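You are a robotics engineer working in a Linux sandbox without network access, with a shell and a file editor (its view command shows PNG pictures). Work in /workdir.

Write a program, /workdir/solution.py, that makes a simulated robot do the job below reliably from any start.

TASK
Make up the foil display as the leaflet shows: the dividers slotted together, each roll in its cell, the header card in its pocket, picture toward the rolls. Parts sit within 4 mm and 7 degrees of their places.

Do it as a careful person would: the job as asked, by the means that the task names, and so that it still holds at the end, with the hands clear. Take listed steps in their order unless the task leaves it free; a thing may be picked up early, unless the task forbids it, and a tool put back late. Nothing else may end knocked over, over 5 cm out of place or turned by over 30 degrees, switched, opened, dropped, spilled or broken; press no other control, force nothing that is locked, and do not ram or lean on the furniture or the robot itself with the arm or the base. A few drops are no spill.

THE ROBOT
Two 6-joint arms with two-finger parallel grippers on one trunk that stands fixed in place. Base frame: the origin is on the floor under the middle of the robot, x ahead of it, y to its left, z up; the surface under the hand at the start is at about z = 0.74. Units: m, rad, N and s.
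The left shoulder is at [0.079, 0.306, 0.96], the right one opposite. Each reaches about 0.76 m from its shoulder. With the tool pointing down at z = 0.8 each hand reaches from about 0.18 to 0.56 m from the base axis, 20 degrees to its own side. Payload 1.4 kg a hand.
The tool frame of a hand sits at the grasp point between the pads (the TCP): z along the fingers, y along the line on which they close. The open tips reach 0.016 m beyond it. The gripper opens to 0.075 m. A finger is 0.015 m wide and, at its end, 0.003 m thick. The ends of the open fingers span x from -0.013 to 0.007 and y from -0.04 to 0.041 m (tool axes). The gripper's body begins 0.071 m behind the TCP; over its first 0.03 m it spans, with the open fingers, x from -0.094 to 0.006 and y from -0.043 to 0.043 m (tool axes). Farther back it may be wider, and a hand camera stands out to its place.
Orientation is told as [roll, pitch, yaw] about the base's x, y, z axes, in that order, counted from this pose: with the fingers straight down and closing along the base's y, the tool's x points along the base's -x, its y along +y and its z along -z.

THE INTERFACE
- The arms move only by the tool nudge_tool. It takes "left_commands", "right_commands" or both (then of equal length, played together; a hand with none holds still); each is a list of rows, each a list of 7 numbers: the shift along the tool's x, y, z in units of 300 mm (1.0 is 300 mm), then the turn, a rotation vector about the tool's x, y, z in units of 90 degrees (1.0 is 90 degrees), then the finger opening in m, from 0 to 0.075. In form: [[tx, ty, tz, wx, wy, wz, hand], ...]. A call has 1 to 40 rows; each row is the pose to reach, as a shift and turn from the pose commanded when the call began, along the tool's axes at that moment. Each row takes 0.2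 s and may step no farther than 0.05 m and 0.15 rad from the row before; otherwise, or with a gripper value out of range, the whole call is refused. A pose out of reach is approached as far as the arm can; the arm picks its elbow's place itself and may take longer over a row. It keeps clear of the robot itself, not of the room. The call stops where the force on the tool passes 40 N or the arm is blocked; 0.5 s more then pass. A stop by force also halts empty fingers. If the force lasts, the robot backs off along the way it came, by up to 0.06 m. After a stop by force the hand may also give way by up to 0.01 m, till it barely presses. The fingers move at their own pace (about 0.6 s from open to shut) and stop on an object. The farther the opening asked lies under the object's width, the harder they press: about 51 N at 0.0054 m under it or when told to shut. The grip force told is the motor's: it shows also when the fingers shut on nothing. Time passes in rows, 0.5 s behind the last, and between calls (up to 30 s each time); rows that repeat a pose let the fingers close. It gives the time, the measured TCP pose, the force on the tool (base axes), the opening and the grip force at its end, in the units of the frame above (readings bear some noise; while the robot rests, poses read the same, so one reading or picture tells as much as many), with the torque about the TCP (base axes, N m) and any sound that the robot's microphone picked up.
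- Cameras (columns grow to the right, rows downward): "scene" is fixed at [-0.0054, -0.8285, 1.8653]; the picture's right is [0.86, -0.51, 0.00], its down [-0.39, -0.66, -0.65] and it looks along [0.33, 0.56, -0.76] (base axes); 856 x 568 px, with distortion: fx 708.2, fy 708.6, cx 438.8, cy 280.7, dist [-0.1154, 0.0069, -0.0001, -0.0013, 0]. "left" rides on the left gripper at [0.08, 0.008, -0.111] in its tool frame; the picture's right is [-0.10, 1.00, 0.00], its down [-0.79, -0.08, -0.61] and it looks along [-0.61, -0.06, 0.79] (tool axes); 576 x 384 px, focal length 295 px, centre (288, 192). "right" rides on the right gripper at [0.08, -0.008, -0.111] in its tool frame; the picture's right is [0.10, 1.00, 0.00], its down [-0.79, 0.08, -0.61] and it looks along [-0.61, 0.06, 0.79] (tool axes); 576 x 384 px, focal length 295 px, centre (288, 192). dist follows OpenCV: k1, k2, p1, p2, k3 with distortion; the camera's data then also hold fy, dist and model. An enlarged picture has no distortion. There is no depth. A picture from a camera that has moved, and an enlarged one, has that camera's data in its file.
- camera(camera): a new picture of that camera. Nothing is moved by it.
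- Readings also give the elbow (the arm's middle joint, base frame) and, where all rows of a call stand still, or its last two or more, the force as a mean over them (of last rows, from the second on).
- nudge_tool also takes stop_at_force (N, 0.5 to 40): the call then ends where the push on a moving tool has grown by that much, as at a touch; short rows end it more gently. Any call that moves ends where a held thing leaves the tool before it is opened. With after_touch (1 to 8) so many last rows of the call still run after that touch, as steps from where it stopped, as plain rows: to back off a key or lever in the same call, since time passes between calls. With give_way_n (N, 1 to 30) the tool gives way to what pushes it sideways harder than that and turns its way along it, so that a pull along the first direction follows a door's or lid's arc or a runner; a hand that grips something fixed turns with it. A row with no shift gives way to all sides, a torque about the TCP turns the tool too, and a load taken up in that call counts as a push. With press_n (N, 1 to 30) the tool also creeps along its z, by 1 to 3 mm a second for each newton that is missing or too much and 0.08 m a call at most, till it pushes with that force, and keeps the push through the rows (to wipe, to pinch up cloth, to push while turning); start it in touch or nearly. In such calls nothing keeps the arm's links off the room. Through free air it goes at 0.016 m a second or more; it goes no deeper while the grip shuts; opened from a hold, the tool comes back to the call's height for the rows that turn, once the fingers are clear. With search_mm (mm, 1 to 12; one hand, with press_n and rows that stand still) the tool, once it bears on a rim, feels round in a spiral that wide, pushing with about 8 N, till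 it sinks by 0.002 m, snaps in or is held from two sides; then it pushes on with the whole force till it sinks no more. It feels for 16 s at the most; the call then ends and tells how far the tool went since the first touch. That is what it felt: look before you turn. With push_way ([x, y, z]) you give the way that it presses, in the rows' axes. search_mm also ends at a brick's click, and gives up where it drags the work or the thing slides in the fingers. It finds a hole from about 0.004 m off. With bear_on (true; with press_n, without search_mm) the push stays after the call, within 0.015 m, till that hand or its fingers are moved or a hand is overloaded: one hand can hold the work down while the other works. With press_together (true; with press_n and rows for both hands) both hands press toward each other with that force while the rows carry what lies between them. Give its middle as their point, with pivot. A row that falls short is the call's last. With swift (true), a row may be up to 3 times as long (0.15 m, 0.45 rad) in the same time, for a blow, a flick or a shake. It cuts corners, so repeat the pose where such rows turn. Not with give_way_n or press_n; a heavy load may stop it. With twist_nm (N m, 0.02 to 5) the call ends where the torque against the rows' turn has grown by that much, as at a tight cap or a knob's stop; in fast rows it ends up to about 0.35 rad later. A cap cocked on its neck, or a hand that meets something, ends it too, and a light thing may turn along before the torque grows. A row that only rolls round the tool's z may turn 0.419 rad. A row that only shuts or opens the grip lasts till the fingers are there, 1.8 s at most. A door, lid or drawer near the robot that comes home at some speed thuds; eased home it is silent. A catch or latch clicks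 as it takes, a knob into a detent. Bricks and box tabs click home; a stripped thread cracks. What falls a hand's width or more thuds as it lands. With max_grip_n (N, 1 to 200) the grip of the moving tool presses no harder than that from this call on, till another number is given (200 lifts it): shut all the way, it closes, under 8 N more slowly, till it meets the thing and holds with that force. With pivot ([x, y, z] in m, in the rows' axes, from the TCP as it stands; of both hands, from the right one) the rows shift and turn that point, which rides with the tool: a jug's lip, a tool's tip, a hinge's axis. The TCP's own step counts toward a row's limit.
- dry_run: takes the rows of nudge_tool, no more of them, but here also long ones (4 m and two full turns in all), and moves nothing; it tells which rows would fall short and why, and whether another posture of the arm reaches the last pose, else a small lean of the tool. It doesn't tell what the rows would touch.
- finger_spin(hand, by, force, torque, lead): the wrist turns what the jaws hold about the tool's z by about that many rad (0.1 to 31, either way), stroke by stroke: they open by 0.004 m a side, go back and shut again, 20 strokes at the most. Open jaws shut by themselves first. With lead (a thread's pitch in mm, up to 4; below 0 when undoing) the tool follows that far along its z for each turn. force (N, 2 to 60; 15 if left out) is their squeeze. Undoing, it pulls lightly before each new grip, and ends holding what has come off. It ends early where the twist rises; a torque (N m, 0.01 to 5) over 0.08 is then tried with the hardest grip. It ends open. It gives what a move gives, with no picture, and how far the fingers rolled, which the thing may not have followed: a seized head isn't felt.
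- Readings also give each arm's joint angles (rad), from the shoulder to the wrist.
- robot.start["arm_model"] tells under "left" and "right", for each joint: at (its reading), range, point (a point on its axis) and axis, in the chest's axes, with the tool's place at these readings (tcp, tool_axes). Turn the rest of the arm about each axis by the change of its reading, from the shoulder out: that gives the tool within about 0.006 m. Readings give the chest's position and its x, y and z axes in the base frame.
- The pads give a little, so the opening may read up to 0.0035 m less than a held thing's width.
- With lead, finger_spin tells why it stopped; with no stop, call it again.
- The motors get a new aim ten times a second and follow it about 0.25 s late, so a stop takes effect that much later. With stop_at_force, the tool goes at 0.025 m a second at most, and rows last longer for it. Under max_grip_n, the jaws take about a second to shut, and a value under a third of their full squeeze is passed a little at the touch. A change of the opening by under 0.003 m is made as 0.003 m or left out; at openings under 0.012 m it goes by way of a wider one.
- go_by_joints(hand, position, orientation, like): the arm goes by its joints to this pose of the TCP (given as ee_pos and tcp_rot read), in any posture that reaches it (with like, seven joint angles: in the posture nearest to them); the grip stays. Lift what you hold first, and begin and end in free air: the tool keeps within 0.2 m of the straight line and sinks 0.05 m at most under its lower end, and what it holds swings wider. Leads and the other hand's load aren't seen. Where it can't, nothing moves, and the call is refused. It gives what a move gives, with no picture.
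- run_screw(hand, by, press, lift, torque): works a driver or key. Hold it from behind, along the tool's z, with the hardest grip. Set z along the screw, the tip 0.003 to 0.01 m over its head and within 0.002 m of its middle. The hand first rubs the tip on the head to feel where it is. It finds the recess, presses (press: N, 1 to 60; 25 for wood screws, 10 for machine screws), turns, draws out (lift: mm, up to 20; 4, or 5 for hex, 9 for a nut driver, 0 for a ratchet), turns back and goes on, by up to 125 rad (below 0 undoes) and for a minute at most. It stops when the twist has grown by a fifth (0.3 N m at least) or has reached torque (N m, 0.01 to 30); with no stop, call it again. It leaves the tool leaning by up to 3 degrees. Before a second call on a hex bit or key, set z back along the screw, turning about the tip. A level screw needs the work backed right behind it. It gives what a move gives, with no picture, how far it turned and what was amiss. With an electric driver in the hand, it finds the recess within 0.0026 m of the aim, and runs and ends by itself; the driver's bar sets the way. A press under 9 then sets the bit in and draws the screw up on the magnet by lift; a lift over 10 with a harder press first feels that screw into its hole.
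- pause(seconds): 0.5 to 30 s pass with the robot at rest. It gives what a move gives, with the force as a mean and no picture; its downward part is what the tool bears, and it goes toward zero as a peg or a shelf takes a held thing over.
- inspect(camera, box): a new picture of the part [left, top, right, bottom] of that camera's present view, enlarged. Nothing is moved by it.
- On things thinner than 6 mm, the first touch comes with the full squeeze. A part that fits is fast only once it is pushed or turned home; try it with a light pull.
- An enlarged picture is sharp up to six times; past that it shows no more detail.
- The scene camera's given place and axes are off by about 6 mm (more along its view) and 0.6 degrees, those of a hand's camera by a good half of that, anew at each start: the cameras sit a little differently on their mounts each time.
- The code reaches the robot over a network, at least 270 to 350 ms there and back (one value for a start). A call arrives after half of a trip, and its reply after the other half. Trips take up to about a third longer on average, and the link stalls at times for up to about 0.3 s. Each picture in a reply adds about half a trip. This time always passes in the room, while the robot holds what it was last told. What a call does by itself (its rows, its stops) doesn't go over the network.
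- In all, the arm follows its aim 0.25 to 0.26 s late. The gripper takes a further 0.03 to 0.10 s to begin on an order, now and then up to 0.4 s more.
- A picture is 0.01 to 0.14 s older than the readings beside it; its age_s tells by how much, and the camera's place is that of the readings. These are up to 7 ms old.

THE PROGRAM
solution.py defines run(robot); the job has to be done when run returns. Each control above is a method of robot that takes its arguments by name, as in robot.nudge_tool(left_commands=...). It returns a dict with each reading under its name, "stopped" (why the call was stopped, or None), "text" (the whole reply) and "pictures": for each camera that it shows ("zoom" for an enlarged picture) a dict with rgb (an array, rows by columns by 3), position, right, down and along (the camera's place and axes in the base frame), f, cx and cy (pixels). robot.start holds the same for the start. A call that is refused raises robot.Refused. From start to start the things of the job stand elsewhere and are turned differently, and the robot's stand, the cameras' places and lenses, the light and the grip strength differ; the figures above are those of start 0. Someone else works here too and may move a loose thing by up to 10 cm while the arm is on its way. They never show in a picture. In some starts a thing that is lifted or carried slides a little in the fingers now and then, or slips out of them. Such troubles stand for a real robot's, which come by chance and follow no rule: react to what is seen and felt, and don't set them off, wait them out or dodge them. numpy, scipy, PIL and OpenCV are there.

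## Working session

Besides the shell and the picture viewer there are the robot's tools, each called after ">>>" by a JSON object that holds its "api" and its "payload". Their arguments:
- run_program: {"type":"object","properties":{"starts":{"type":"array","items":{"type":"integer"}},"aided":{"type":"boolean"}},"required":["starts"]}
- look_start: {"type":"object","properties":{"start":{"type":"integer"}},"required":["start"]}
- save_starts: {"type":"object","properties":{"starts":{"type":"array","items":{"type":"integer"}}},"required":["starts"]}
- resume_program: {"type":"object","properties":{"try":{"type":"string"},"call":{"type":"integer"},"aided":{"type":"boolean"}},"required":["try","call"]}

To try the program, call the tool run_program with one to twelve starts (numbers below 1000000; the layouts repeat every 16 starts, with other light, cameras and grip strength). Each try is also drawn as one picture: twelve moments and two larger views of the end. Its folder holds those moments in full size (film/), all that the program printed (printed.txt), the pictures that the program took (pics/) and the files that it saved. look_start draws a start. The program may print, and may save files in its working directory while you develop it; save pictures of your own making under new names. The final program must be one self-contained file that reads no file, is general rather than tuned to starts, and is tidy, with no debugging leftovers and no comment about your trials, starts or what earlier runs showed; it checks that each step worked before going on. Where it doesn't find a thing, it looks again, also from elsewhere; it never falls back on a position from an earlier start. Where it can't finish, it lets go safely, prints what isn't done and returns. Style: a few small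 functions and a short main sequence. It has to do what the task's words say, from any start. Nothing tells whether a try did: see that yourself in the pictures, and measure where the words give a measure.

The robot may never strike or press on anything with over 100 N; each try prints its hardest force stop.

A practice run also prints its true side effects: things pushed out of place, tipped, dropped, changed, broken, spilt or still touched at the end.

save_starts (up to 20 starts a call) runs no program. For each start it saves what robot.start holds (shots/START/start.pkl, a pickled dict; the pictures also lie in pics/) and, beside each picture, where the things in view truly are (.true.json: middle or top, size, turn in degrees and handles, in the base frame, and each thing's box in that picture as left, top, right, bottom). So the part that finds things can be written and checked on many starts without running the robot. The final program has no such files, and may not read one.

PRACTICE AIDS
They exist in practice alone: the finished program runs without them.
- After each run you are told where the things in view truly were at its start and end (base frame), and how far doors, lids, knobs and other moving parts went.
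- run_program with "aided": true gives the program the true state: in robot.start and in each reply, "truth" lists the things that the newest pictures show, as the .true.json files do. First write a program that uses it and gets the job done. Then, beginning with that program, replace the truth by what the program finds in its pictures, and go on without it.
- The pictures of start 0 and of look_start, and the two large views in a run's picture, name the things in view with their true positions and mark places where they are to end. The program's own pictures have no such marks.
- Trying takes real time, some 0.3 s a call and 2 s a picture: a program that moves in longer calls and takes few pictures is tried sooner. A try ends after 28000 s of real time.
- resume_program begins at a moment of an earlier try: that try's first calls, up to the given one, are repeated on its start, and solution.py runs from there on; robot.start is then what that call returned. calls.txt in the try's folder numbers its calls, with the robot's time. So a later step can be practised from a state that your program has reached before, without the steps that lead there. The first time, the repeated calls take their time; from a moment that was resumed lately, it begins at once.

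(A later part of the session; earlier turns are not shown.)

View /workdir/runs/065_start114/film.png

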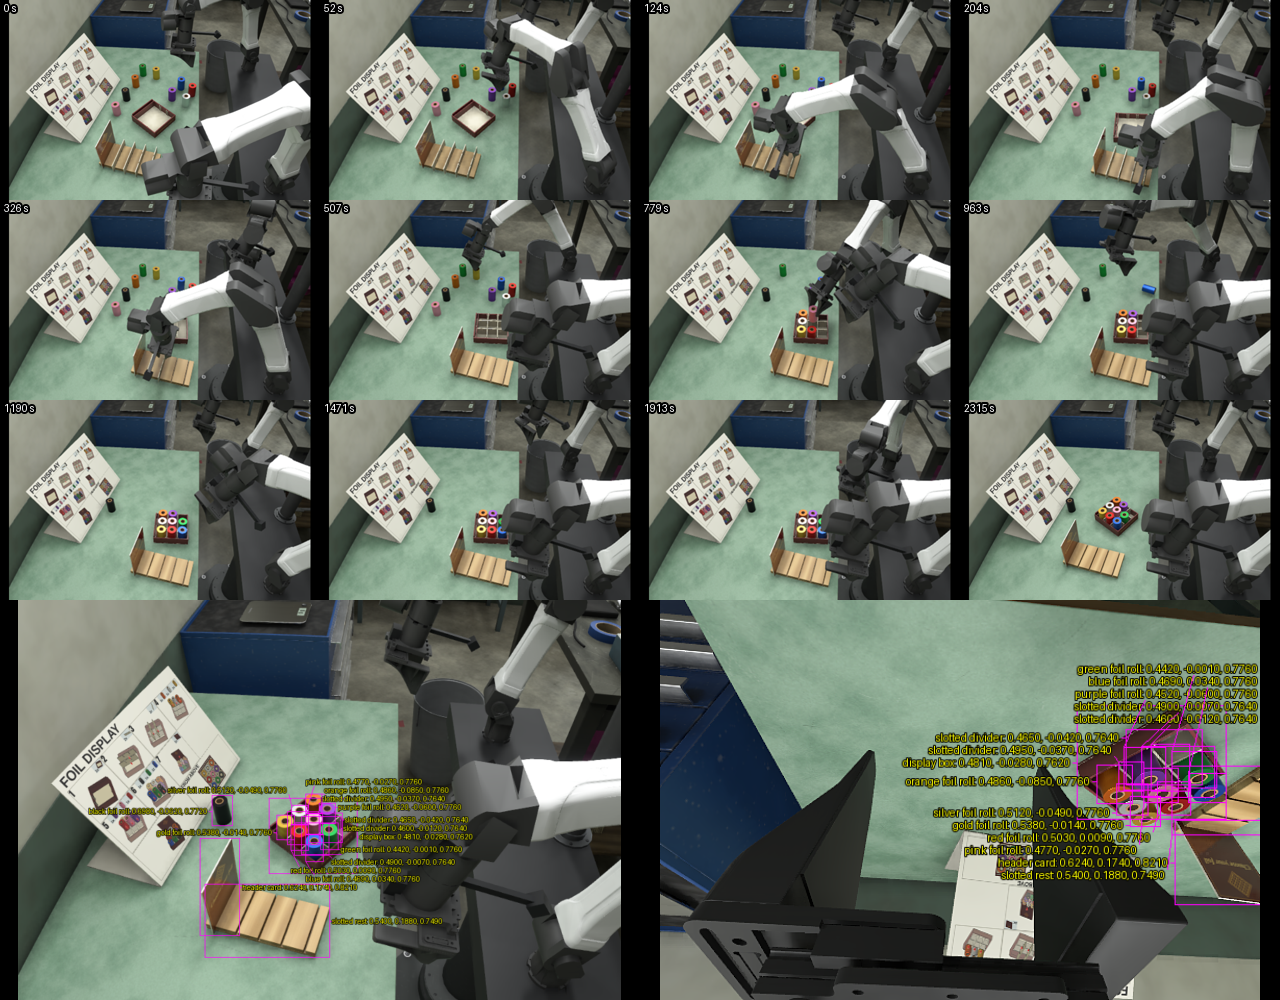

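```bash
cd /workdir; cat src/g_work.py src/h_job.py src/z_main.py
```

```text
# ---------------------------------------------------------------- handling

def carrying_height(thing):
    return TABLE + 150 if thing.is_round else TRAVEL


def clear_of_card(bench, thing, grip):
    """The grip, leaned away from the tall card where that stands next to the thing."""
    if thing is not bench.dividers[3] or thing.holder is not bench.rest:
        return grip
    return pose(0, 0, 30, roll=14 * np.sign(thing.place[0, 1])) @ pose(0, 0, -30) @ grip


def reach_round(arm, goal):
    """Lowers the open fingers to the goal, and once more if they stray without landing; tells if they are there."""
    arm.shift(goal)
    for _ in range(2):
        gap = (arm.pose - goal)[:3, 3]
        if norm(gap) > 4.5 and gap[2] < 10:
            arm.shift(pose(z=13) @ goal, goal, pace=3)
    return norm((arm.pose - goal)[:3, 3]) < 6.5


def grasp(bench, arm, thing, grip, opening):
    """Looks at a thing from just above, comes down on it and shuts the fingers."""
    base, approach = thing.holder or thing, clear_of_card(bench, thing, grip)
    arm.opening = opening
    arm.travel(above(thing, thing.pose, approach, 39), carrying_height(thing))
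    arm.move(pose(z=-12) @ arm.aim, pace=4)
    base.put(sight(bench, bench.look(arm), base, base.pose, (7, 7, 4, 1.5, 1.5, 2)))
    arm.shift(above(thing, thing.pose, approach, 9), pace=3)
    if not reach_round(arm, thing.pose @ approach):
        raise Trouble(f"the fingers do not get round the {thing.name}")
    if approach is not grip:
        arm.shift(thing.pose @ between(approach, grip, 0.85))
    arm.grip(0, max_grip_n=30)
    say('grasped', thing.name, 'w %.1f' % arm.width, step_between(thing.pose @ grip, arm.pose))
    if not arm.holds(thing):
        raise Trouble(f"the fingers missed the {thing.name}")


def let_go(arm, opening, rise=35):
    arm.grip(opening)
    arm.move(pose(z=rise) @ arm.aim, pace=8)


def drag(bench, arm, thing, grip, way):
    """Slides the box or the rest along a way of poses, holding it by thing."""
    base, opening = thing.holder or thing, 46 if thing.is_round else 22
    arm.partner.park()
    grasp(bench, arm, thing, grip, opening)
    stops = [pose(z=1) @ where @ inv(levelled(base.pose)) @ arm.pose for where in way[2:-1:2] + way[-1:]]
    arm.shift(*stops, pace=10)
    arm.shift(stops[-1], pace=10)
    arm.move(between(arm.pose, arm.aim, 0.6))
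    let_go(arm, opening)
    base.put(way[-1])
    find(bench, arm, base)


def turn_to_reach(arm, divider, grip):
    if not can_take(arm, divider, divider.pose, grip):
        divider.place = divider.place @ pose(yaw=180)


def arrange(bench, jobs):
    """Brings the rest and the box within reach for the jobs that are left."""
    left, card, coming = bench.left, jobs[-1], [job for job in jobs if not job.is_done]
    waiting = [job for job in jobs if job.part.holder is bench.rest and left.opening]
    for span in range(497, 506, 2) if len(waiting) == 5 else [506] * 5:
        rest = levelled(bench.rest.pose)
        if card in waiting and not can_take(left, card.part, rest @ card.part.place, card.grip, span):
            goal = plan_rest(bench, card)
            if norm((goal - bench.rest.pose)[:2, 3]) > 5:
                turn_to_reach(left, waiting[0].part, waiting[0].grip)
                drag(bench, left, waiting[0].part, waiting[0].grip, [goal @ pose(-SLOT_PLAY)])
        elif not all(job.can_seat(levelled(bench.box.pose), span) for job in coming):
            drag(bench, *plan_drag(bench, coming))
        else:
            return
    raise Trouble("the box and the rest cannot be brought within reach")


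def push_back(bench, base):
    """Pushes the box or the rest till it stands near where it stood before it was drawn up."""
    for _ in range(6):
        hunt(bench, bench.left, base)
        base.put(levelled(base.pose))
        gap = step_between(base.pose, bench.homes[base])
        say('push', base.name, gap)
        if norm(gap[:2]) < 35 and abs(gap[5]) < 22:
            return
        bench.left.park()
        arm, opening, (over, start, touch, end), goal = plan_push(bench, base, gap)
        arm.opening = opening
        arm.travel(over)
        arm.shift(pose(z=20) @ start, pace=8)
        arm.shift(start)
        arm.shift(touch, end, pace=5, stop_at_force=20)
        arm.move(over @ inv(touch) @ arm.pose, pace=8)
        base.put(goal)
        bench.right.park()
    raise Trouble(f"the {base.name} is not back in its place")


class Watcher:
    """The idle arm, posted to see a seat from the side of the hand that works there.

    The hand that holds the tall card cannot see the box, so the card is watched from two posts.
    Each post is kept with the box's pose as it is seen from there.
    """

    def __init__(self, bench, job):
        self.bench, self.job, self.arm = bench, job, job.arm.partner
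        box = levelled(bench.box.pose)
        yaw = bearing((box @ job.seat)[:, 0]) - 90 * self.arm.side
        yaw += np.clip(self.arm.azimuth(box[:, 3]) - yaw, -15, 15)
        stands = (([45, 0, 30], 65), ([10, -15, 30], 0)) if job.part is bench.card else (([0, 0, 30], 0),)
        self.arm.opening, self.posts = 75, []
        for target, turn in stands:
            self.posts.append([self.plan_post(box, apply(box, target), yaw + turn), box])
        self.arm.travel(self.posts[-1][0])

    def room_at(self, post, work):
        """How clear, up to 40 mm, a post and the way from the one before keep of the other hand's poses."""
        arm, worker = self.arm, self.job.arm
        way = [between(last, post, share) for last, _ in self.posts for share in (0.5, 0.75)] + [post]
        gap = min(cdist(arm.outline(own), worker.outline(other)).min() for own in way for other in work)
        nearer = [pose(26, -30 * arm.side) @ own for own in way for _ in work]
        report = arm.robot.dry_run(**arm.rows(nearer), **worker.rows(work * len(way)))["text"]
        return min(gap, 40) - 40 * ("would meet" in report)

    def plan_post(self, box, target, yaw):
        """The first post that keeps well clear of the working arm, or else the clearest."""
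        job, options = self.job, []
        work = [box @ job.seat @ pose(z=z) @ job.grip for z in (job.entry[2, 3] + 15, 0)]
        for outward, distance in itertools.product((0, 15, 30, 45), (430, 470)):
            with contextlib.suppress(Trouble):
                post = self.arm.vantage(target, distance, yaw - outward * self.arm.side, 28)
                options.append((self.room_at(post, work), post))
                if options[-1][0] == 40:
                    break
        if not options:
            raise Trouble(f"the {self.arm.name} camera cannot get to see the box")
        return max(options, key=lambda option: option[0])[1]

    def views(self):
        """Two views, brought into one frame by the box that both show."""
        bench, box, job, views = self.bench, self.bench.box, self.job, []
        field = np.vstack([corners(-75, 75, -70, 70, 0, 110), apply(job.seat @ job.start, job.part.corners)])
        if len(self.posts) == 1:
            views.append(bench.look(job.arm, apply(box.pose, field)))
            box.put(sight(bench, views[0], box, box.pose, (5, 5, 4, 1.5, 1.5, 1.5)))
        self.posts.reverse()
        for post in self.posts:
            if norm(step_between(self.arm.aim, post[0])) > 10:
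                self.arm.travel(post[0])
            views.append(bench.look(self.arm, apply(post[1], field)))
            post[1] = sight(bench, views[-1], box, post[1], (6, 6, 5, 1.5, 1.5, 1.5))
            views[-1].camera = box.pose @ inv(post[1]) @ views[-1].camera
        return views

    def measure(self):
        """Finds how the part sits in the hand."""
        arm, part = self.job.arm, self.job.part
        if not arm.holds(part):
            raise Trouble(f"the {part.name} is not in the hand")
        views, held, others = self.views(), [(part, part.place)], self.bench.scene(part)
        where, share = fit(views, held, arm.pose, (3, 1.5, 3, 1.5, 2, 1.5), others, enough=0.92, tries=5)
        if share < 0.65:
            wider, better = fit(views, held, arm.pose, (7, 2, 7, 2, 12, 2), others, tries=20)
            if better > share + 0.05:
                where, share = wider, better
        if part is self.bench.card:
            edge_on = min(views, key=lambda view: abs(apply(inv(part.pose), view.camera[:3, 3])[1]))
            where = fit([edge_on], held, where, (0.01, 1.5, 0.01, 3, 0.01, 3), others, enough=0.93, tries=4)[0]
        if share > 0.35:
            part.put(where @ part.place, arm)


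def judge(bench, job):
    """Marks the job as done if its part was last seen at home."""
    job.is_done = job.part.holder is bench.box and max(miss(job.part, bench.box.pose @ job.seat)[:3]) < 3.2
    if job.is_done:
        job.part.place = job.seat


def check_seat(bench, job, views):
    """Looks in the views for the job's part at its seat."""
    part, seat = job.part, bench.box.pose @ job.seat
    where, share = fit(views, [(part, np.eye(4))], seat, (1.5, 1.5, 6, 2, 3, 1), bench.scene(part), enough=0.7)
    say('seat', part.name, '%.2f' % share, step_between(seat, where))
    if share > 0.5:
        part.put(where, bench.box)
        judge(bench, job)


def miss(part, goal):
    """How far a part's foot is from where goal has it: lengthwise, sideways, above and below."""
    feet = np.outer([-62, 62], [not part.is_round, 0, 0])
    offsets = apply(inv(goal) @ part.pose, feet) - feet
    return np.r_[np.abs(offsets[:, :2]).max(0), offsets[:, 2].max(), -offsets[:, 2].min()]


def lead(bench, job, watcher, *way, pace):
    """Moves the held part through poses counted from its seat, looks, and gives its miss from the last."""
    job.arm.shift(*[bench.box.pose @ job.seat @ step @ inv(job.part.place) for step in way], pace=pace)
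    watcher.measure()
    say('lead', job.part.name, '%.0f' % way[-1][2, 3], step_between(bench.box.pose @ job.seat @ way[-1], job.part.pose), 'grip', step_between(inv(job.grip), job.part.place), 'F', _STATE['reply'][job.arm.name + '_ft_force'][2])
    return miss(job.part, bench.box.pose @ job.seat @ way[-1])


def steer(bench, job, watcher, goal, play):
    """Brings the held part to the goal, always from above, so that the joints trail alike.

    Tells whether it got there without landing on something.
    """
    aim = goal
    for _ in range(7):
        lead(bench, job, watcher, pose(z=13) @ aim, aim, pace=1.5)
        seat = bench.box.pose @ job.seat
        gaps = miss(job.part, seat @ goal)
        if gaps[2] > 12 or job.arm.upthrust > 20:
            return False
        if norm(gaps[:2]) < play and max(gaps[2:]) < 1.6 * play:
            break
        aim = between(inv(seat) @ job.part.pose, goal, 0.75 if max(gaps) < 2 else 1)
    return True


def descend(bench, job, watcher):
    """Leads the held part down stage by stage; tells whether it got through all of them."""
    for stage in job.stages:
        excess = lead(bench, job, watcher, *stage, pace=1.5)[:3] - job.leeway
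        if max(excess) > 0 and all(excess < (2, 5, 2)):
            excess = lead(bench, job, watcher, stage[-1], pace=1.5)[:3] - job.leeway
        if max(excess) > 0:
            say('STUCK', excess)
            return False
    return True


def insert(bench, job, watcher):
    for _ in range(3):
        steer(bench, job, watcher, job.entry, 3.5)
        if steer(bench, job, watcher, job.start, job.play) and descend(bench, job, watcher):
            return
        clear = bench.box.pose @ job.seat @ pose(z=15) @ job.entry @ inv(job.part.place)
        job.arm.move(pose(z=clear[2, 3] - job.arm.pose[2, 3]) @ job.arm.pose, clear, pace=6)
    raise Trouble(f"the {job.part.name} does not go in")


def stand_up(bench, roll):
    """Takes a fallen roll and stands it on the table, or lays it where that can be done next."""
    arm, opening, grip, upright = plan_rescue(bench, roll)
    goal = plan_set_down(bench, arm, roll, grip, upright)
    say('rescue', arm.name, opening, upright, (roll.pose @ grip)[:3, 3], 'to', goal[:3, 3])
    arm.partner.park()
    grasp(bench, arm, roll, grip, opening)
    roll.put(None)
    arm.move(pose(z=40) @ arm.aim, pace=6)
    arm.travel(pose(z=40) @ goal, TABLE + 160)
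    arm.shift(pose(z=15) @ goal)
    arm.shift(goal, pace=3)
    let_go(arm, opening, 70)
    roll.put(goal @ inv(grip))
    arm.park()


def stands(roll):
    return abs(roll.pose[2, 2]) > 0.97 and apply(roll.pose, roll.middle)[2] < TABLE + 40


def pick_up(bench, job):
    arm, part = job.arm, job.part
    if part.place is None:
        raise Trouble(f"the {part.name} is not to be seen")
    if part.is_round:
        for _ in range(2):
            if not stands(part):
                stand_up(bench, part)
        plan_roll(bench, job)
    elif part.holder is bench.box:
        plan_flat(bench, job)
    elif part is not bench.card:
        turn_to_reach(arm, part, job.grip)
    grasp(bench, arm, part, job.grip, 22 if part in bench.dividers else ROLL_OPENING)
    rise = 45 if part.holder is bench.box else 25
    part.holder, part.place = arm, inv(job.grip)
    arm.move(pose(z=rise) @ arm.aim, pace=6)


def put_in(bench, job):
    """Carries the part to the box, a roll well away from the table's edge, and seats it."""
    arm, part = job.arm, job.part
    watcher = Watcher(bench, job)
    goal = bench.box.pose @ job.seat @ pose(z=15) @ job.entry @ job.grip
    arm.travel(goal, carrying_height(part), inland=440 if part.is_round else 0)
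    insert(bench, job, watcher)
    let_go(arm, 43 if part.is_round else 14, 65 if part is bench.card else 35)
    part.put(None)
    check_seat(bench, job, watcher.views())


def set_down(bench, job):
    """Leaves a part that did not go in on a free spot of the table."""
    arm, part = job.arm, job.part
    goal = plan_set_down(bench, arm, part, inv(part.place), standing_tilt(inv(part.place)) if part.is_round else 20)
    arm.travel(pose(z=40) @ goal)
    arm.shift(goal, pace=3)
    let_go(arm, 75, 70)
    part.put(None)


# ---------------------------------------------------------------- the job

def take_stock(bench, job, is_thorough):
    """After a mishap: lifts the hands and finds the things anew."""
    part, near = job.part, job.arm.pose[:2, 3]
    has_fallen = part.holder is job.arm and not job.arm.holds(part)
    if has_fallen:
        part.put(None)
    for arm in (job.arm, job.arm.partner):
        if part.holder is not arm:
            let_go(arm, min(arm.width + 10, 75) if arm.opening == 0 else arm.opening)
        arm.park()
    idle = job.arm.partner
    hunt(bench, idle, bench.box)
    if part.holder is job.arm:
        if not part.is_round or norm(step_between(inv(job.grip), part.place)) < 14:
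            job.grip = inv(part.place)
            return
        idle.park()
        set_down(bench, job)
        job.arm.park()
    if part.holder is not bench.rest:
        check_seat(bench, job, find(bench, idle, bench.box, (25, -25)))
    if not part.is_round:
        idle.park()
        hunt(bench, bench.left, bench.rest)
        if has_fallen or part.place is None or is_thorough and not job.is_done:
            seek_upright(bench, part, job.seat)
            judge(bench, job)
    elif not job.is_done:
        part.put(None)
        survey(bench)
        if part.place is None or is_thorough:
            seek(bench, part, near)


def complete(bench, jobs, job):
    for attempt in range(6):
        try:
            if attempt:
                take_stock(bench, job, attempt % 2 == 0)
            if not job.is_done:
                arrange(bench, jobs)
                if job.part.holder is not job.arm:
                    pick_up(bench, job)
                put_in(bench, job)
        except Trouble as trouble:
            print(f"Trying again: {trouble}.")
            say('TROUBLE', trouble)
        if job.is_done:
            return
    raise Trouble(f"the {job.part.name} could not be put in")


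def check_again(bench, job):
    """A last look at a part that was in, now that the box has been pushed."""
    if job.is_done:
        views = find(bench, bench.left, bench.box, (25, -25))
        job.is_done = False
        check_seat(bench, job, views)


def clear_up(bench, jobs):
    """Empties the hands, puts back what was drawn up and parks the arms; says what of that fails."""
    steps = [(set_down, bench, job) for job in jobs if job.part.holder is job.arm] + [(bench.right.park,)]
    steps += [(push_back, bench, base) for base in bench.homes]
    steps += [(check_again, bench, jobs[-1]), (bench.left.park,), (bench.right.park,)]
    for step, *arguments in steps:
        try:
            step(*arguments)
        except (Trouble, bench.robot.Refused) as trouble:
            print(f"Not done: {trouble}.")


def run(robot):
    bench = Bench(robot)
    jobs = list_jobs(bench)
    try:
        calibrate(bench)
        hunt(bench, bench.left, bench.rest)
        bench.homes = {base: levelled(base.pose) for base in (bench.rest, bench.box)}
        bench.left.park()
        survey(bench)
        for arm, own_jobs in itertools.groupby(jobs, lambda job: job.arm):
            arm.partner.park()
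            for job in own_jobs:
                say('JOB', job.part.name)
                complete(bench, jobs, job)
    except (Trouble, robot.Refused) as trouble:
        print(f"Stopped: {trouble}.")
    clear_up(bench, jobs)
    missing = [job.part.name for job in jobs if not job.is_done]
    print(f"Not put in: {', '.join(missing)}." if missing else "The display is made up.")
```

```bash
cd /workdir; cat src/c_search.py; cat src/e_bench.py
```

```text
def plan_view(view, area, height, grain):
    """The picture laid out on a level plane: the plane's points, their features and what is in sight."""
    xs, ys = np.arange(*area[:2], grain), np.arange(*area[2:], grain)
    points = np.stack(np.meshgrid(xs, ys, [height], indexing="ij"), -1)[:, :, 0]
    pixels = view.pixels(apply(inv(view.camera), points))
    return points, sample(view.features, pixels)[..., :3], sample(view.free, pixels) > 0.99


def balance(view):
    """What the light and the camera add to the log colours, judged by the mat."""
    log = view.features[::4, ::4, :3][view.free[::4, ::4] > 0]
    mat = log[(np.abs(log[:, 1] - log[:, 0] - 0.25) < 0.22) & (np.abs(log[:, 2] - log[:, 1] + 0.2) < 0.25)]
    return np.median(mat, axis=0) - LOOKS[0, 0, :3] if len(mat) else np.zeros(3)


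def unlikeness(log, looks):
    """How far log colours are from a paint's; brightness counts for little."""
    gap = log - looks[..., :3]
    grey = gap.mean(-1, keepdims=True)
    return norm(gap - 0.85 * grey, axis=-1)


def search(view, group, area, headings):
    """The pose within area (x0, x1, y0, y1) at which the group's colours best match the picture."""
    points, log, in_sight = plan_view(view, np.add(area, [-150, 150, -150, 150]), TABLE + 20, 4)
    wanted = np.union1d(range(4), [body.paint[0] for body, _ in group])
    gaps = unlikeness(log[:, :, None, None] - balance(view), LOOKS[wanted]).min(3)
    votes = np.where(gaps.min(2) < 0.35, wanted[gaps.argmin(2)], -1)
    maps = {paint: np.float32(np.where(in_sight, votes == paint, 0.3)) for paint in wanted}
    patch = points[:75, :75] - points[37, 37] * [1, 1, 0]

    def best_at(heading, x, y):
        scene = [(body, pose(x, y, TABLE, heading) @ at) for body, at in group]
        rays = apply(inv(view.camera), patch + [x, y, 0]).reshape(-1, 3)
        paints = render(view.camera, rays, scene)[1].reshape(75, 75)
        around = cv2.dilate(np.uint8(paints > 0), np.ones((9, 9))) > 0
        masks = {paint: np.float32(around & (paints == paint)) for paint in np.intersect1d(paints[around], wanted)}
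        scores = [cv2.matchTemplate(maps[paint], mask / mask.sum(), cv2.TM_CCORR) for paint, mask in masks.items()]
        score = np.average(scores, 0, [np.sqrt(mask.sum()) for mask in masks.values()])
        row, column = np.unravel_index(score.argmax(), score.shape)
        return score.max(), heading, *points[row + 37, column + 37, :2]

    score, heading, x, y = max(best_at(heading, np.mean(area[:2]), np.mean(area[2:])) for heading in headings)
    for step in (8, 3):
        score, heading, x, y = max(best_at(heading + turn, x, y) for turn in (-step, 0, step))
    return pose(x, y, TABLE, heading), score


def spot_rolls(view, area):
    """For each colour, how well the likeliest roll top within area matches, and that roll's pose."""
    points, log, in_sight = plan_view(view, area, TABLE + 64, 2)
    log, radius = log - balance(view), 2 * np.hypot(*np.mgrid[-9:10, -9:10])

    def around(image, inner, outer):
        ring = np.float32((radius >= inner) & (radius <= outer))
        return cv2.filter2D(np.float32(image), -1, ring / ring.sum())

    face, grey = around(log, 12.5, 16), np.log(np.exp(log).mean(2) + 20)
    rough = np.sqrt(np.abs(around(grey ** 2, 12.5, 16) - around(grey, 12.5, 16) ** 2))
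    core = np.minimum(around(log[..., 0], 7.5, 9.5) - around(log[..., 0], 0, 5), 0.9)
    gaps = unlikeness(face[:, :, None], LOOKS[-9:, 0])
    scores = (core - 3 * rough)[..., None] - gaps
    scores *= (gaps == gaps.min(2, keepdims=True)) & (around(in_sight, 0, 18) > 0.99)[..., None]
    scores, points = scores.reshape(-1, 9), points.reshape(-1, 3)
    return [(scores[best, colour], pose(*points[best, :2], TABLE)) for colour, best in enumerate(scores.argmax(0))]


def stray_colour(view, roll, scene):
    """For each pixel, how much more it looks like the roll than like what is known to be there."""
    pixels = np.stack(np.meshgrid(np.arange(1.5, 576, 4), np.arange(1.5, 384, 4)), -1)
    known = np.array([render(view.camera, rays, scene)[1] for rays in view.rays(pixels)])
    gaps = unlikeness(sample(view.features, pixels)[:, :, None, None, :3] - balance(view), LOOKS).min(3)
    rival = gaps[..., 0]
    for paint in np.unique(known):
        near = cv2.dilate(np.uint8(known == paint), np.ones((5, 5))) > 0
        rival = np.where(near, np.minimum(rival, gaps[..., paint]), rival)
    own = gaps[..., roll.paint[0]]
    lead = np.clip((np.minimum(rival, 0.6) - own) / 0.12, -1.0 * (known == 0), 1)
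    return cv2.resize(np.float32(lead), (576, 384)) * view.free


def stray_spots(view, colour):
    """The places on the table, best first, where a patch of stray colour shows."""
    rays = view.rays(np.stack(np.meshgrid(np.arange(576), np.arange(384)), -1)) @ view.camera[:3, :3].T
    spots = view.camera[:3, 3] + rays * (TABLE + 25 - view.camera[2, 3]) / np.minimum(rays[..., 2:], -0.1)
    on_table = (np.abs(spots[..., :2] - [490, -40]) < [260, 480]).all(2)
    patch = np.maximum(colour, 0)
    score = (cv2.blur(patch, (21, 21)) - 1.2 * cv2.blur(patch, (121, 121))) * on_table
    for _ in range(2):
        best = spots.reshape(-1, 3)[score.argmax()]
        if score.max() > 0.25:
            yield best
        score = score * (norm(spots - best, axis=2) > 80)


def covered(view, colour, points):
    """For each cloud of points, about how much stray colour its outline takes in, less the other colour."""
    pixels = view.pixels(apply(inv(view.camera), points))
    spread = pixels - pixels.mean(1, keepdims=True)
    return sample(colour, pixels).mean(1) * np.linalg.det(spread.transpose(0, 2, 1) @ spread) ** 0.35


def stray_poses(views, colours, roll, spot):
    """Poses near the spot at which the roll's bulk fills the stray colour in all of the views."""
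    random = np.random.default_rng(0)
    bulk = random.uniform(roll.corners[0], roll.corners[-1], (200, 3)) - roll.middle
    bulk = bulk[norm(bulk[:, :2], axis=1) < roll.high[0, 0]]
    places, turns = spot + random.normal(0, 22, (4000, 3)), Rotation.random(4000, random_state=0)
    for spread in 12 * 0.75 ** np.arange(9):
        points = bulk @ turns.as_matrix().transpose(0, 2, 1) + places[:, None]
        score = sum(covered(view, colour, points) for view, colour in zip(views, colours))
        sunk = np.maximum(TABLE - 2 - points[..., 2].min(1), 0)
        best = np.argsort(0.05 * sunk * np.abs(score) - score)[:60]
        poses = [rigid(turns[index].as_matrix(), places[index]) @ pose(*-roll.middle) for index in best[::15]]
        places = places[best.repeat(25)] + random.normal(0, spread, (1500, 3))
        turns = Rotation.from_rotvec(random.normal(0, 2 * spread, (1500, 3)), degrees=True) * turns[best.repeat(25)]
    return poses

# ---------------------------------------------------------------- the bench

class Bench:
    """The arms and all that is known of the things on the table."""

    def __init__(self, robot):
        self.robot = robot
        self.left, self.right = Arm(robot, "left"), Arm(robot, "right")
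        self.left.partner, self.right.partner = self.right, self.left
        self.box, self.rest, self.card = make_box(), make_rest(), make_card()
        self.dividers = [make_divider(f"divider {index + 1}", index < 2) for index in range(4)]
        self.rolls = [make_roll(colour) for colour in COLOURS]
        self.slots = {part: pose(x, 0, 6, yaw=-90) for part, x in zip(self.dividers + [self.card], range(-90, 91, 45))}
        for part, slot in self.slots.items():
            part.holder, part.place = self.rest, slot
        self.homes = {}

    def things(self):
        """Every thing whose pose is known."""
        every = [self.box, self.rest, self.card] + self.dividers + self.rolls
        return [thing for thing in every if getattr(thing.holder or thing, "place", True) is not None]

    def group(self, base):
        """A base with the parts that stand in it, each with its place."""
        parts = self.dividers + self.rolls + [self.card]
        return [(base, np.eye(4))] + [(part, part.place) for part in parts if part.holder is base]

    def scene(self, *without):
        return [(thing, thing.pose) for thing in self.things() if thing not in without]

    def look(self, arm, points=None, window=None):
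        """A picture by that arm's camera, enlarged on the points or on a window of pixels."""
        camera = arm.pose @ arm.mount
        if points is not None:
            seen = apply(inv(camera), points)
            pixels = arm.focal * seen[:, :2] / np.maximum(seen[:, 2:], 1) + arm.centre
            low = np.clip(pixels.min(0) - 15, 0, [480, 320])
            window = np.r_[low, np.clip(pixels.max(0) + 15, low + [96, 64], [576, 384])]
        if window is None:
            picture = self.robot.camera(camera=arm.name)["pictures"][arm.name]
        else:
            picture = self.robot.inspect(camera=arm.name, box=[int(edge) for edge in window])["pictures"]["zoom"]
        return View(picture, camera, self.left.hulls() + self.right.hulls())


def split_scene(bench, base, where, rolls):
    """A thing with its dividers and these rolls, and all the other things, as they would lie with it at where."""
    group = [(body, place) for body, place in bench.group(base) if body in [base] + bench.dividers + rolls]
    others = [] if base.place is None else bench.scene(*dict(group))
    return group, [(body, where @ inv(base.pose) @ at) for body, at in others]


def match(bench, view, base, guess, doubt, **options):
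    """Fits a thing to a view. Rolls have play, and serve only for a first fit of the box that they fill."""
    filling = bench.rolls * all(roll.holder is base for roll in bench.rolls)
    group, others = split_scene(bench, base, guess, filling)
    where, share = fit([view], group, guess, doubt, others, **options)
    if filling:
        group, others = split_scene(bench, base, where, [])
        where, own = fit_edges([view], group, where, levelled(where), (6, 6, 2.5, 0.6, 0.6, 1.5), others, (7, 4, 3))
        share = (share + own) / 2
    return where, share


def sight(bench, view, thing, guess, doubt):
    """Where the view shows a thing that should be near the guess."""
    where, share = match(bench, view, thing, guess, doubt)
    if share < 0.5:
        raise Trouble(f"the {thing.name} is not where it was")
    return where


def hunt(bench, arm, base):
    """Searches the table for the box or the rest, from one place after another."""
    across = 0 if base is bench.box else 250
    places = [(x, y + across) for x, y in ((480, 0), (390, 0), (560, 0), (450, 110), (450, -110))]
    arm.opening = 75
    for x, y in places if base.place is None else [base.pose[:2, 3]] + places:
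        target = np.array([x, y, TABLE + 20])
        arm.travel(arm.vantage(target, 440, arm.azimuth(target), 15))
        view = bench.look(arm)
        guess, score = search(view, bench.group(base), (270, 700, across - 200, across + 200), range(-64, 65, 8))
        if score > 0.45:
            where, share = max((match(bench, view, base, start, (12, 12, 15, 4, 4, 5), enough=0.8)
                                for start in (guess, guess @ pose(yaw=-90 * np.sign(bearing(guess[:, 0]))))),
                               key=lambda result: result[1])
            if share > 0.55:
                return base.put(where)
    raise Trouble(f"the {base.name} is not to be seen")


def find_fingertips(views, mount):
    """The rays to the two open fingertips, which are what stays dark in all of the views."""
    grey, rays = np.max([view.rgb.mean(2) for view in views], 0), []
    for centre in views[0].pixels(apply(inv(mount), FINGERTIPS)):
        grid = centre + np.stack(np.meshgrid(*[np.arange(-40, 40, 0.25)] * 2), -1)
        patch = np.uint8(np.minimum(sample(grey, grid), np.percentile(grey, 30)))
        labels = cv2.connectedComponents(cv2.threshold(patch, 0, 1, cv2.THRESH_BINARY_INV | cv2.THRESH_OTSU)[1])[1]
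        rows, columns = np.nonzero(labels == np.bincount(labels[labels > 0]).argmax())
        apex = grid[rows, columns][rows < rows.min() + 12].mean(0)
        rays.append(views[0].rays(apex))
    return np.array(rays)


def solve_offsets(bench, sightings, mounts, fingertips):
    """Sets the joint offsets, camera mounts and box pose that best explain the sightings; gives the worst miss."""
    first = bench.box.pose

    def misses(values):
        bench.box.put(pose(*(first[:2, 3] + 50 * values[:2]), TABLE, bearing(first[:, 0]) + 10 * values[2]))
        rows = []
        for arm, own in zip(mounts, values[3:].reshape(-1, 12)):
            arm.set_offsets(own[:6] * [1, 1, 1.2, 4, 3, 3])
            arm.mount = mounts[arm] @ from_step(own[6:] * [3, 3, 5, 0.35, 0.35, 0.35])
            if arm in fingertips:
                seen = apply(inv(arm.mount), FINGERTIPS)
                rows.append((seen / seen[:, 2:] - fingertips[arm]).ravel() / 0.002)
        for arm, angles, seen in sightings:
            where = arm.pose_at(angles) @ arm.mount @ seen
            rows.append(step_between(bench.box.pose, where) / [1, 1, 1, 0.3, 0.3, 0.3])
        return np.concatenate([values] + rows)

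    values = least_squares(misses, np.zeros(3 + 12 * len(mounts)), ftol=1e-3).x
    return np.abs(misses(values)[len(values):]).max()


def calibrate(bench):
    """Learns where the hands truly are by looking at the box from many postures."""
    mounts = {arm: arm.mount for arm in (bench.right, bench.left)}
    for _ in range(3):
        sightings, fingertips = [], {}
        for arm in mounts:
            arm.partner.park()
            hunt(bench, arm, bench.box)
            views = []
            for turn, tilt, distance in ((0, 25, 420), (45, 20, 360), (40, 5, 330), (0, 40, 420), (0, 5, 330),
                                         (-50, 5, 330), (-35, 25, 380)):
                target = bench.box.pose[:3, 3] + [0, 0, 20]
                arm.travel(arm.vantage(target, distance, arm.azimuth(target) + turn * arm.side, tilt))
                views.append(bench.look(arm, window=(144, 0, 432, 192)))
                where, share = fit(views[-1:], bench.group(bench.box), bench.box.pose, (12, 12, 12, 3, 3, 3),
                                   enough=0.8, tries=16)
                if share > 0.65:
                    sightings.append((arm, arm.angles, inv(views[-1].camera) @ where))
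                    solve_offsets(bench, sightings, mounts, fingertips)
            fingertips[arm] = find_fingertips(views, mounts[arm])
        enough = all(sum(sighting[0] is arm for sighting in sightings) >= 4 for arm in mounts)
        if enough and solve_offsets(bench, sightings, mounts, fingertips) < 5:
            return
    raise Trouble("the hands could not be calibrated")
```

```bash
cd /workdir; sed -n '1,4p' runs/065_start114/calls.txt | cut -c1-220; grep -n "" runs/065_start114/calls.txt | awk 'NR>=880 && NR<=1010' | cut -c1-130; cat src/d_arm.py
```

```text
1 0.3 s dry_run
2 2.7 s nudge_tool
3 3.1 s dry_run
4 6.3 s nudge_tool
880:880 1613.0 s nudge_tool
881:881 1615.1 s nudge_tool
882:882 1615.4 s dry_run
883:883 1619.6 s nudge_tool
884:884 1620.0 s dry_run
885:885 1623.2 s nudge_tool
886:886 1623.6 s camera
887:887 1626.9 s dry_run
888:888 1629.6 s nudge_tool
889:889 1630.0 s inspect
890:890 1630.7 s dry_run
891:891 1634.2 s nudge_tool
892:892 1634.6 s inspect
893:893 1636.1 s dry_run
894:894 1639.9 s nudge_tool
895:895 1640.3 s dry_run
896:896 1642.7 s nudge_tool
897:897 1643.1 s camera
898:898 1643.7 s dry_run
899:899 1646.4 s nudge_tool
900:900 1646.7 s camera
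901:901 1647.3 s dry_run
902:902 1650.8 s nudge_tool
903:903 1651.3 s camera
904:904 1652.0 s dry_run
905:905 1655.0 s nudge_tool
906:906 1655.4 s camera
907:907 1656.1 s dry_run
908:908 1659.6 s nudge_tool
909:909 1659.9 s camera
910:910 1660.5 s dry_run
911:911 1664.4 s nudge_tool
912:912 1664.8 s camera
913:913 1665.4 s dry_run
914:914 1669.5 s nudge_tool
915:915 1669.9 s camera
916:916 1670.6 s dry_run
917:917 1674.7 s nudge_tool
918:918 1675.1 s camera
919:919 1675.8 s dry_run
920:920 1680.1 s nudge_tool
921:921 1680.5 s camera
922:922 1681.2 s dry_run
923:923 1685.6 s nudge_tool
924:924 1685.9 s camera
925:925 1688.9 s dry_run
926:926 1694.0 s nudge_tool
927:927 1694.3 s camera
928:928 1694.8 s dry_run
929:929 1699.3 s nudge_tool
930:930 1699.7 s camera
931:931 1702.4 s dry_run
932:932 1705.5 s nudge_tool
933:933 1705.9 s camera
934:934 1706.7 s dry_run
935:935 1709.6 s nudge_tool
936:936 1710.0 s camera
937:937 1710.7 s dry_run
938:938 1715.2 s nudge_tool
939:939 1715.6 s camera
940:940 1718.3 s dry_run
941:941 1723.7 s nudge_tool
942:942 1724.0 s camera
943:943 1724.8 s dry_run
944:944 1728.6 s nudge_tool
945:945 1729.0 s camera
946:946 1729.8 s dry_run
947:947 1732.8 s nudge_tool
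948:948 1733.3 s dry_run
949:949 1736.5 s nudge_tool
950:950 1736.9 s camera
951:951 1737.5 s dry_run
952:952 1741.9 s nudge_tool
953:953 1742.3 s camera
954:954 1744.9 s dry_run
955:955 1748.3 s nudge_tool
956:956 1748.7 s dry_run
957:957 1751.6 s nudge_tool
958:958 1752.0 s camera
959:959 1752.7 s dry_run
960:960 1755.4 s nudge_tool
961:961 1755.7 s camera
962:962 1756.4 s dry_run
963:963 1758.9 s nudge_tool
964:964 1759.2 s camera
965:965 1760.0 s dry_run
966:966 1763.9 s nudge_tool
967:967 1764.2 s dry_run
968:968 1767.1 s nudge_tool
969:969 1767.5 s camera
970:970 1768.2 s dry_run
971:971 1771.9 s nudge_tool
972:972 1772.3 s camera
973:973 1772.9 s dry_run
974:974 1777.4 s nudge_tool
975:975 1777.7 s camera
976:976 1780.3 s dry_run
977:977 1783.8 s nudge_tool
978:978 1784.2 s camera
979:979 1784.9 s dry_run
980:980 1788.6 s nudge_tool
981:981 1789.0 s camera
982:982 1789.5 s dry_run
983:983 1794.0 s nudge_tool
984:984 1794.3 s camera
985:985 1797.7 s nudge_tool
986:986 1799.7 s nudge_tool
987:987 1800.1 s dry_run
988:988 1802.2 s nudge_tool
989:989 1803.5 s nudge_tool
990:990 1805.6 s nudge_tool
991:991 1805.9 s dry_run
992:992 1810.0 s nudge_tool
993:993 1810.4 s dry_run
994:994 1813.6 s nudge_tool
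995:995 1814.0 s camera
996:996 1817.2 s dry_run
997:997 1819.9 s nudge_tool
998:998 1820.2 s inspect
999:999 1821.4 s dry_run
1000:1000 1824.9 s nudge_tool
1001:1001 1825.2 s inspect
1002:1002 1826.6 s dry_run
1003:1003 1830.5 s nudge_tool
1004:1004 1830.9 s dry_run
1005:1005 1833.4 s nudge_tool
1006:1006 1833.7 s camera
1007:1007 1834.4 s dry_run
1008:1008 1837.0 s nudge_tool
1009:1009 1837.4 s camera
1010:1010 1838.0 s dry_run

# ---------------------------------------------------------------- arms

UPPER_ARM, FOREARM, ELBOW_BEND = 264.0, np.hypot(245, 60), bearing([245, 60])
JOINT_RANGE = np.degrees([[-2.583, -1.536, 0.241, -1.536, 0.035, -2.059],
                          [3.019, 2.059, 3.054, 1.536, 3.107, 2.059]])
BACKLASH = 0.15
TRAVEL = TABLE + 200
FINGERTIPS = np.array([[4.5, -39, 15.5], [4.5, 39, 15.5]])


def elbow_at(side, joints):
    swing, shoulder, elbow = joints[:3]
    return pose(60, 300 * side, 960, yaw=-side * swing) @ pose(20, pitch=shoulder) @ pose(z=UPPER_ARM, pitch=elbow - 90)


def tool_at(side, joints):
    pitch, lean, roll = joints[3:]
    return (elbow_at(side, joints) @ pose(245, 0, 60, pitch=pitch - 90) @ pose(0, 0, -74, roll=side * (lean - 90))
            @ pose(yaw=side * roll) @ hand_pose(-44, 0, -166.3))


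def joints_for(side, tool):
    """The joint angles for a tool pose, and the span from shoulder to wrist that it takes."""
    wrist = apply(tool, [-44, 0, -166.3]) - [60, 300 * side, 960]
    turned = pose(yaw=-bearing(wrist)) @ tool
    lean, pitch = np.degrees(np.arcsin(turned[1, 2])), bearing([-turned[2, 2], turned[0, 2]])
    roll = bearing((inv(pose(pitch=-pitch, roll=lean)) @ turned @ DOWN)[:, 0])
    out = norm(wrist[:2]) - 20 - 74 * np.sin(np.radians(pitch))
    up = wrist[2] + 74 * np.cos(np.radians(pitch))
    span = np.hypot(out, up)
    bend = np.arccos(min(1, (span ** 2 - UPPER_ARM ** 2 - FOREARM ** 2) / (2 * UPPER_ARM * FOREARM)))
    shoulder = bearing([up, out]) - bearing([UPPER_ARM + FOREARM * np.cos(bend), FOREARM * np.sin(bend)])
    elbow = np.degrees(bend) + ELBOW_BEND
    joints = [-side * bearing(wrist), shoulder, elbow, 180 - pitch - shoulder - elbow, 90 + side * lean, side * roll]
    return np.array(joints), span


def body_room(side, tool):
    """How far the camera, the wrist and the fingers keep from the robot's own platform, pole and shoulder."""
    points = apply(tool, [[80, 0, -111], [-44, 0, -166], [0, -35, 0], [0, 35, 0]])
    platform = norm(np.maximum(points[:, ::2] - [160, 830], 0), axis=1) - 50
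    pole = norm(points[:, :2] - [-75, 0], axis=1) - [125, 170, 150, 150]
    shoulder = norm(points[:, :2] - [60, 300 * side], axis=1) - [95, 95, 125, 125]
    return np.min([platform, pole, shoulder])


def hand_hulls(opening):
    """Convex pieces of the hand in the tool frame: fingers, body, wrist and camera."""
    hulls = [corners(-96, 8, -45, 45, -103, -69), corners(-78, -10, -34, 34, -200, -100),
             corners(-150, -10, -36, 36, -200, -132), corners(66, 94, -22, 22, -127, -97)]
    for side in (-1, 1):
        slices = [corners(back, 9, side * (opening / 2 - 1.5), side * (opening / 2 + thick), z, z)
                  for back, thick, z in ((-10, 4.5, 17), (-42, 15, -20), (-96, 34, -52), (-96, 34, -71))]
        hulls += [np.vstack(pair) for pair in zip(slices, slices[1:])]
    return hulls


def hand_points(opening):
    return np.vstack([np.linspace(a, b, 7) for hull in hand_hulls(opening) for a, b in itertools.combinations(hull, 2)])


def camera_pose(picture):
    axes = np.c_[picture["right"], picture["down"], picture["along"]]
    return rigid(Rotation.from_matrix(axes).as_matrix(), 1000 * np.array(picture["position"]))


class Arm:
    """One arm. Its pose is the true one as far as the errors of its joint readings are known."""

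    def __init__(self, robot, name):
        self.robot, self.name, self.side = robot, name, 1 if name == "left" else -1
        self.partner, self.slack, self.joints, self.opening = None, 0.0, None, 75.0
        self.set_offsets(np.zeros(6))
        self.read(robot.start)
        self.command = self.reading
        picture = robot.start["pictures"][name]
        self.mount = inv(self.reading) @ camera_pose(picture)
        self.focal, self.centre = picture["f"], np.array([picture["cx"], picture["cy"]])

    def set_offsets(self, offsets):
        """Takes the joints' errors as known; they turn the tool, but hardly shift it, in front of the shoulder."""
        front = joints_for(self.side, hand_pose(340, 300 * self.side, 970))[0]
        shift = (tool_at(self.side, front) - tool_at(self.side, front + offsets))[:3, 3]
        self.offsets, self.stand = offsets, pose(*shift + [-4.5, 3 * self.side, 0])

    def read(self, reply):
        turn = Rotation.from_euler("xyz", reply[self.name + "_tcp_rot"]).as_matrix()
        self.reading = rigid(turn, 1000 * np.array(reply[self.name + "_ee_pos"])) @ DOWN
        self.width, self.posture = 1000 * reply[self.name + "_opening"], reply[self.name + "_joint angles"]
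        self.upthrust, joints = reply[self.name + "_ft_force"][2], joints_for(self.side, self.reading)[0]
        if self.joints is not None:
            self.slack = np.clip(self.slack + self.joints[0] - joints[0], -BACKLASH, BACKLASH)
        self.joints = joints

    @property
    def angles(self):
        return self.joints + self.slack * np.eye(6)[0]

    def pose_at(self, angles):
        return self.stand @ tool_at(self.side, angles + self.offsets)

    def angles_for(self, goal):
        joints, span = joints_for(self.side, inv(self.stand) @ goal)
        return joints - self.offsets, span

    @property
    def pose(self):
        return self.pose_at(self.angles)

    @property
    def aim(self):
        """Where the tool was last told to be."""
        return self.pose_at(joints_for(self.side, self.command)[0])

    def reaches(self, goal, span=503):
        """Whether the goal takes less than that span; a shorter one also asks for more to spare elsewhere."""
        (angles, needed), spare = self.angles_for(goal), (515 - span) / 4
        in_range = all(angles > JOINT_RANGE[0] + spare) and all(angles < JOINT_RANGE[1] - spare)
        return needed < span and in_range and body_room(self.side, goal) > 2 * spare

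    def azimuth(self, point):
        return bearing(np.subtract(point[:2], [60, 300 * self.side]))

    def command_for(self, goal):
        return tool_at(self.side, self.angles_for(goal)[0])

    def rows(self, goals):
        steps = [step_between(self.command, self.command_for(goal)) / np.repeat([300, 90], 3) for goal in goals]
        return {self.name + "_commands": [step.tolist() + [self.opening / 1000] for step in steps]}

    def path(self, stops, pace):
        """Tool poses, one a row, along straight lines through the stops at pace mm a row."""
        goals = [self.aim]
        for stop in stops:
            start, step = goals[-1], step_between(goals[-1], stop)
            count = int(max(norm(step[:3]) / pace, norm(step[3:]) / min(pace / 2, 6)) + 0.999)
            goals += [between(start, stop, (row + 1) / count) for row in range(count)]
        return goals[1:] or goals

    def hindrance(self, stops):
        """The robot's report on a way through the stops that would fall short, else nothing."""
        goals = self.path(stops, 30)
        text = self.robot.dry_run(**self.rows(goals[::-1 - len(goals) // 41][::-1]))["text"]
        return text if "fall short" in text else ""

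    def settle(self):
        """Makes the place where the tool has come to rest its commanded pose."""
        self.command = self.reading
        angles = Rotation.from_matrix((self.reading @ DOWN)[:3, :3]).as_euler("xyz")
        with contextlib.suppress(self.robot.Refused):
            self.read(self.robot.go_by_joints(hand=self.name, position=(self.reading[:3, 3] / 1000).tolist(),
                                              orientation=angles.tolist(), like=list(self.posture)))

    def follow(self, goals, **options):
        """Runs through tool poses, one a row; gives the robot's report if it did not get through."""
        for first in range(0, len(goals), 40):
            reply = self.robot.nudge_tool(**self.rows(goals[first:first + 40]), **options)
            self.read(reply)
            if reply["stopped"] or "out of reach" in reply["text"]:
                self.settle()
                if "left the tool" in reply["text"]:
                    raise Trouble(f"something slipped from the {self.name} hand")
                return reply["text"]
            self.command = self.command_for(goals[:first + 40][-1])
        return ""

    def move(self, *stops, pace=30, **options):
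        """Goes through the stops and comes to rest."""
        goals = self.path(stops, pace)
        return self.follow(goals + goals[-1:] * (4 if pace > 10 else 1), **options)

    def lifted(self, tool, height):
        """The tool pose raised to that height, or as near to it as the arm reaches."""
        poses = (pose(z=lift) @ tool for lift in np.arange(height - tool[2, 3], 0, -5))
        return next((raised for raised in poses if self.reaches(raised, 508)), tool)

    def way_to(self, goal, height, inland):
        """Stops that rise to height, cross and come down on the goal. An empty hand that is in the way draws back."""
        up, over = self.lifted(self.aim, height), self.lifted(goal, height)
        halfway = self.pose_at((self.angles + self.angles_for(over)[0]) / 2)
        starts = [[up], [up, halfway], [up, pose(70) @ up], [pose(70, 0, 40) @ self.aim]]
        if up[0, 3] < inland:
            starts.insert(0, [up, pose(inland - up[0, 3]) @ up])
        for _ in range(5):
            reports = []
            for start in starts:
                reports.append(self.hindrance(start + [over, goal]))
                if not reports[-1]:
                    return start + [over, goal]
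            if not (self.partner.opening and any("other arm" in report for report in reports)):
                break
            self.partner.move(pose(0, -60 * self.side, 25) @ self.partner.aim)
        for start, report in zip(starts, reports):
            if "would meet" not in report:
                return start + [over, goal]
        raise Trouble(f"the {self.name} hand has no free way")

    def travel(self, goal, height=TRAVEL, inland=0):
        """Goes to the goal at that height, after first moving out to x = inland."""
        report = self.move(*self.way_to(goal, height, inland))
        if report and ("stopped in" in report or norm(step_between(self.pose, goal)) > 16):
            raise Trouble(f"the {self.name} hand is held up")

    def park(self):
        home = hand_pose(270, 320 * self.side, TRAVEL + 50, tilt=15)
        if norm(step_between(self.pose, home)) > 20:
            self.travel(home)

    def shift(self, *stops, pace=4, **options):
        """Goes slowly through the stops, allowing for how far the tool now trails its aim."""
        lag = step_between(self.pose, self.aim)
        lag = from_step(lag * 18 / max(18, norm(lag[:3])))
        self.move(*[stop @ lag for stop in stops], pace=pace, **options)

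    def grip(self, opening, **options):
        self.opening = float(opening)
        self.follow([self.aim] * 2, **options)

    def holds(self, thing):
        least, most = (30, 67) if thing.is_round else (1.3, 6)
        return self.opening == 0 and least < self.width < most

    def hulls(self, tool=None, opening=None):
        tool = self.pose if tool is None else tool
        return [apply(tool, hull) for hull in hand_hulls(self.width if opening is None else opening)]

    def outline(self, tool):
        """Points on the open hand and round the forearm, with the tool at that pose."""
        sleeve = [(x, 40 * np.cos(angle), 60 + 40 * np.sin(angle)) for x in range(60, 290, 20) for angle in range(6)]
        elbow = elbow_at(self.side, self.angles_for(tool)[0])
        return np.vstack([apply(tool, hand_points(75)[::3]), apply(elbow, sleeve)])

    def vantage(self, target, distance, yaw, tilt, lowest=TRAVEL):
        """A tool pose whose camera sees the target clear of the fingers, from that far or as reach allows."""
        inward = self.azimuth(target) - yaw
        turns = [share * inward for share in (0, 0.12, 0.25, 0.5, 1)] + [inward + side for side in (-30, 30, -50, 50)]
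        for turn, more in itertools.product(turns, sorted(range(-12, 44, 4), key=abs)):
            tool = hand_pose(0, 0, 0, yaw + turn, tilt + more)
            lens, sight = tool[:3, :3] @ self.mount[:3, 3], tool[:3, :3] @ [-0.33, 0, 0.94]
            tool[:3, 3] = target - lens - sight * max(distance, (target[2] - lens[2] - lowest) / sight[2])
            if self.reaches(tool):
                return tool
        raise Trouble(f"the {self.name} camera cannot get to see the place")
```

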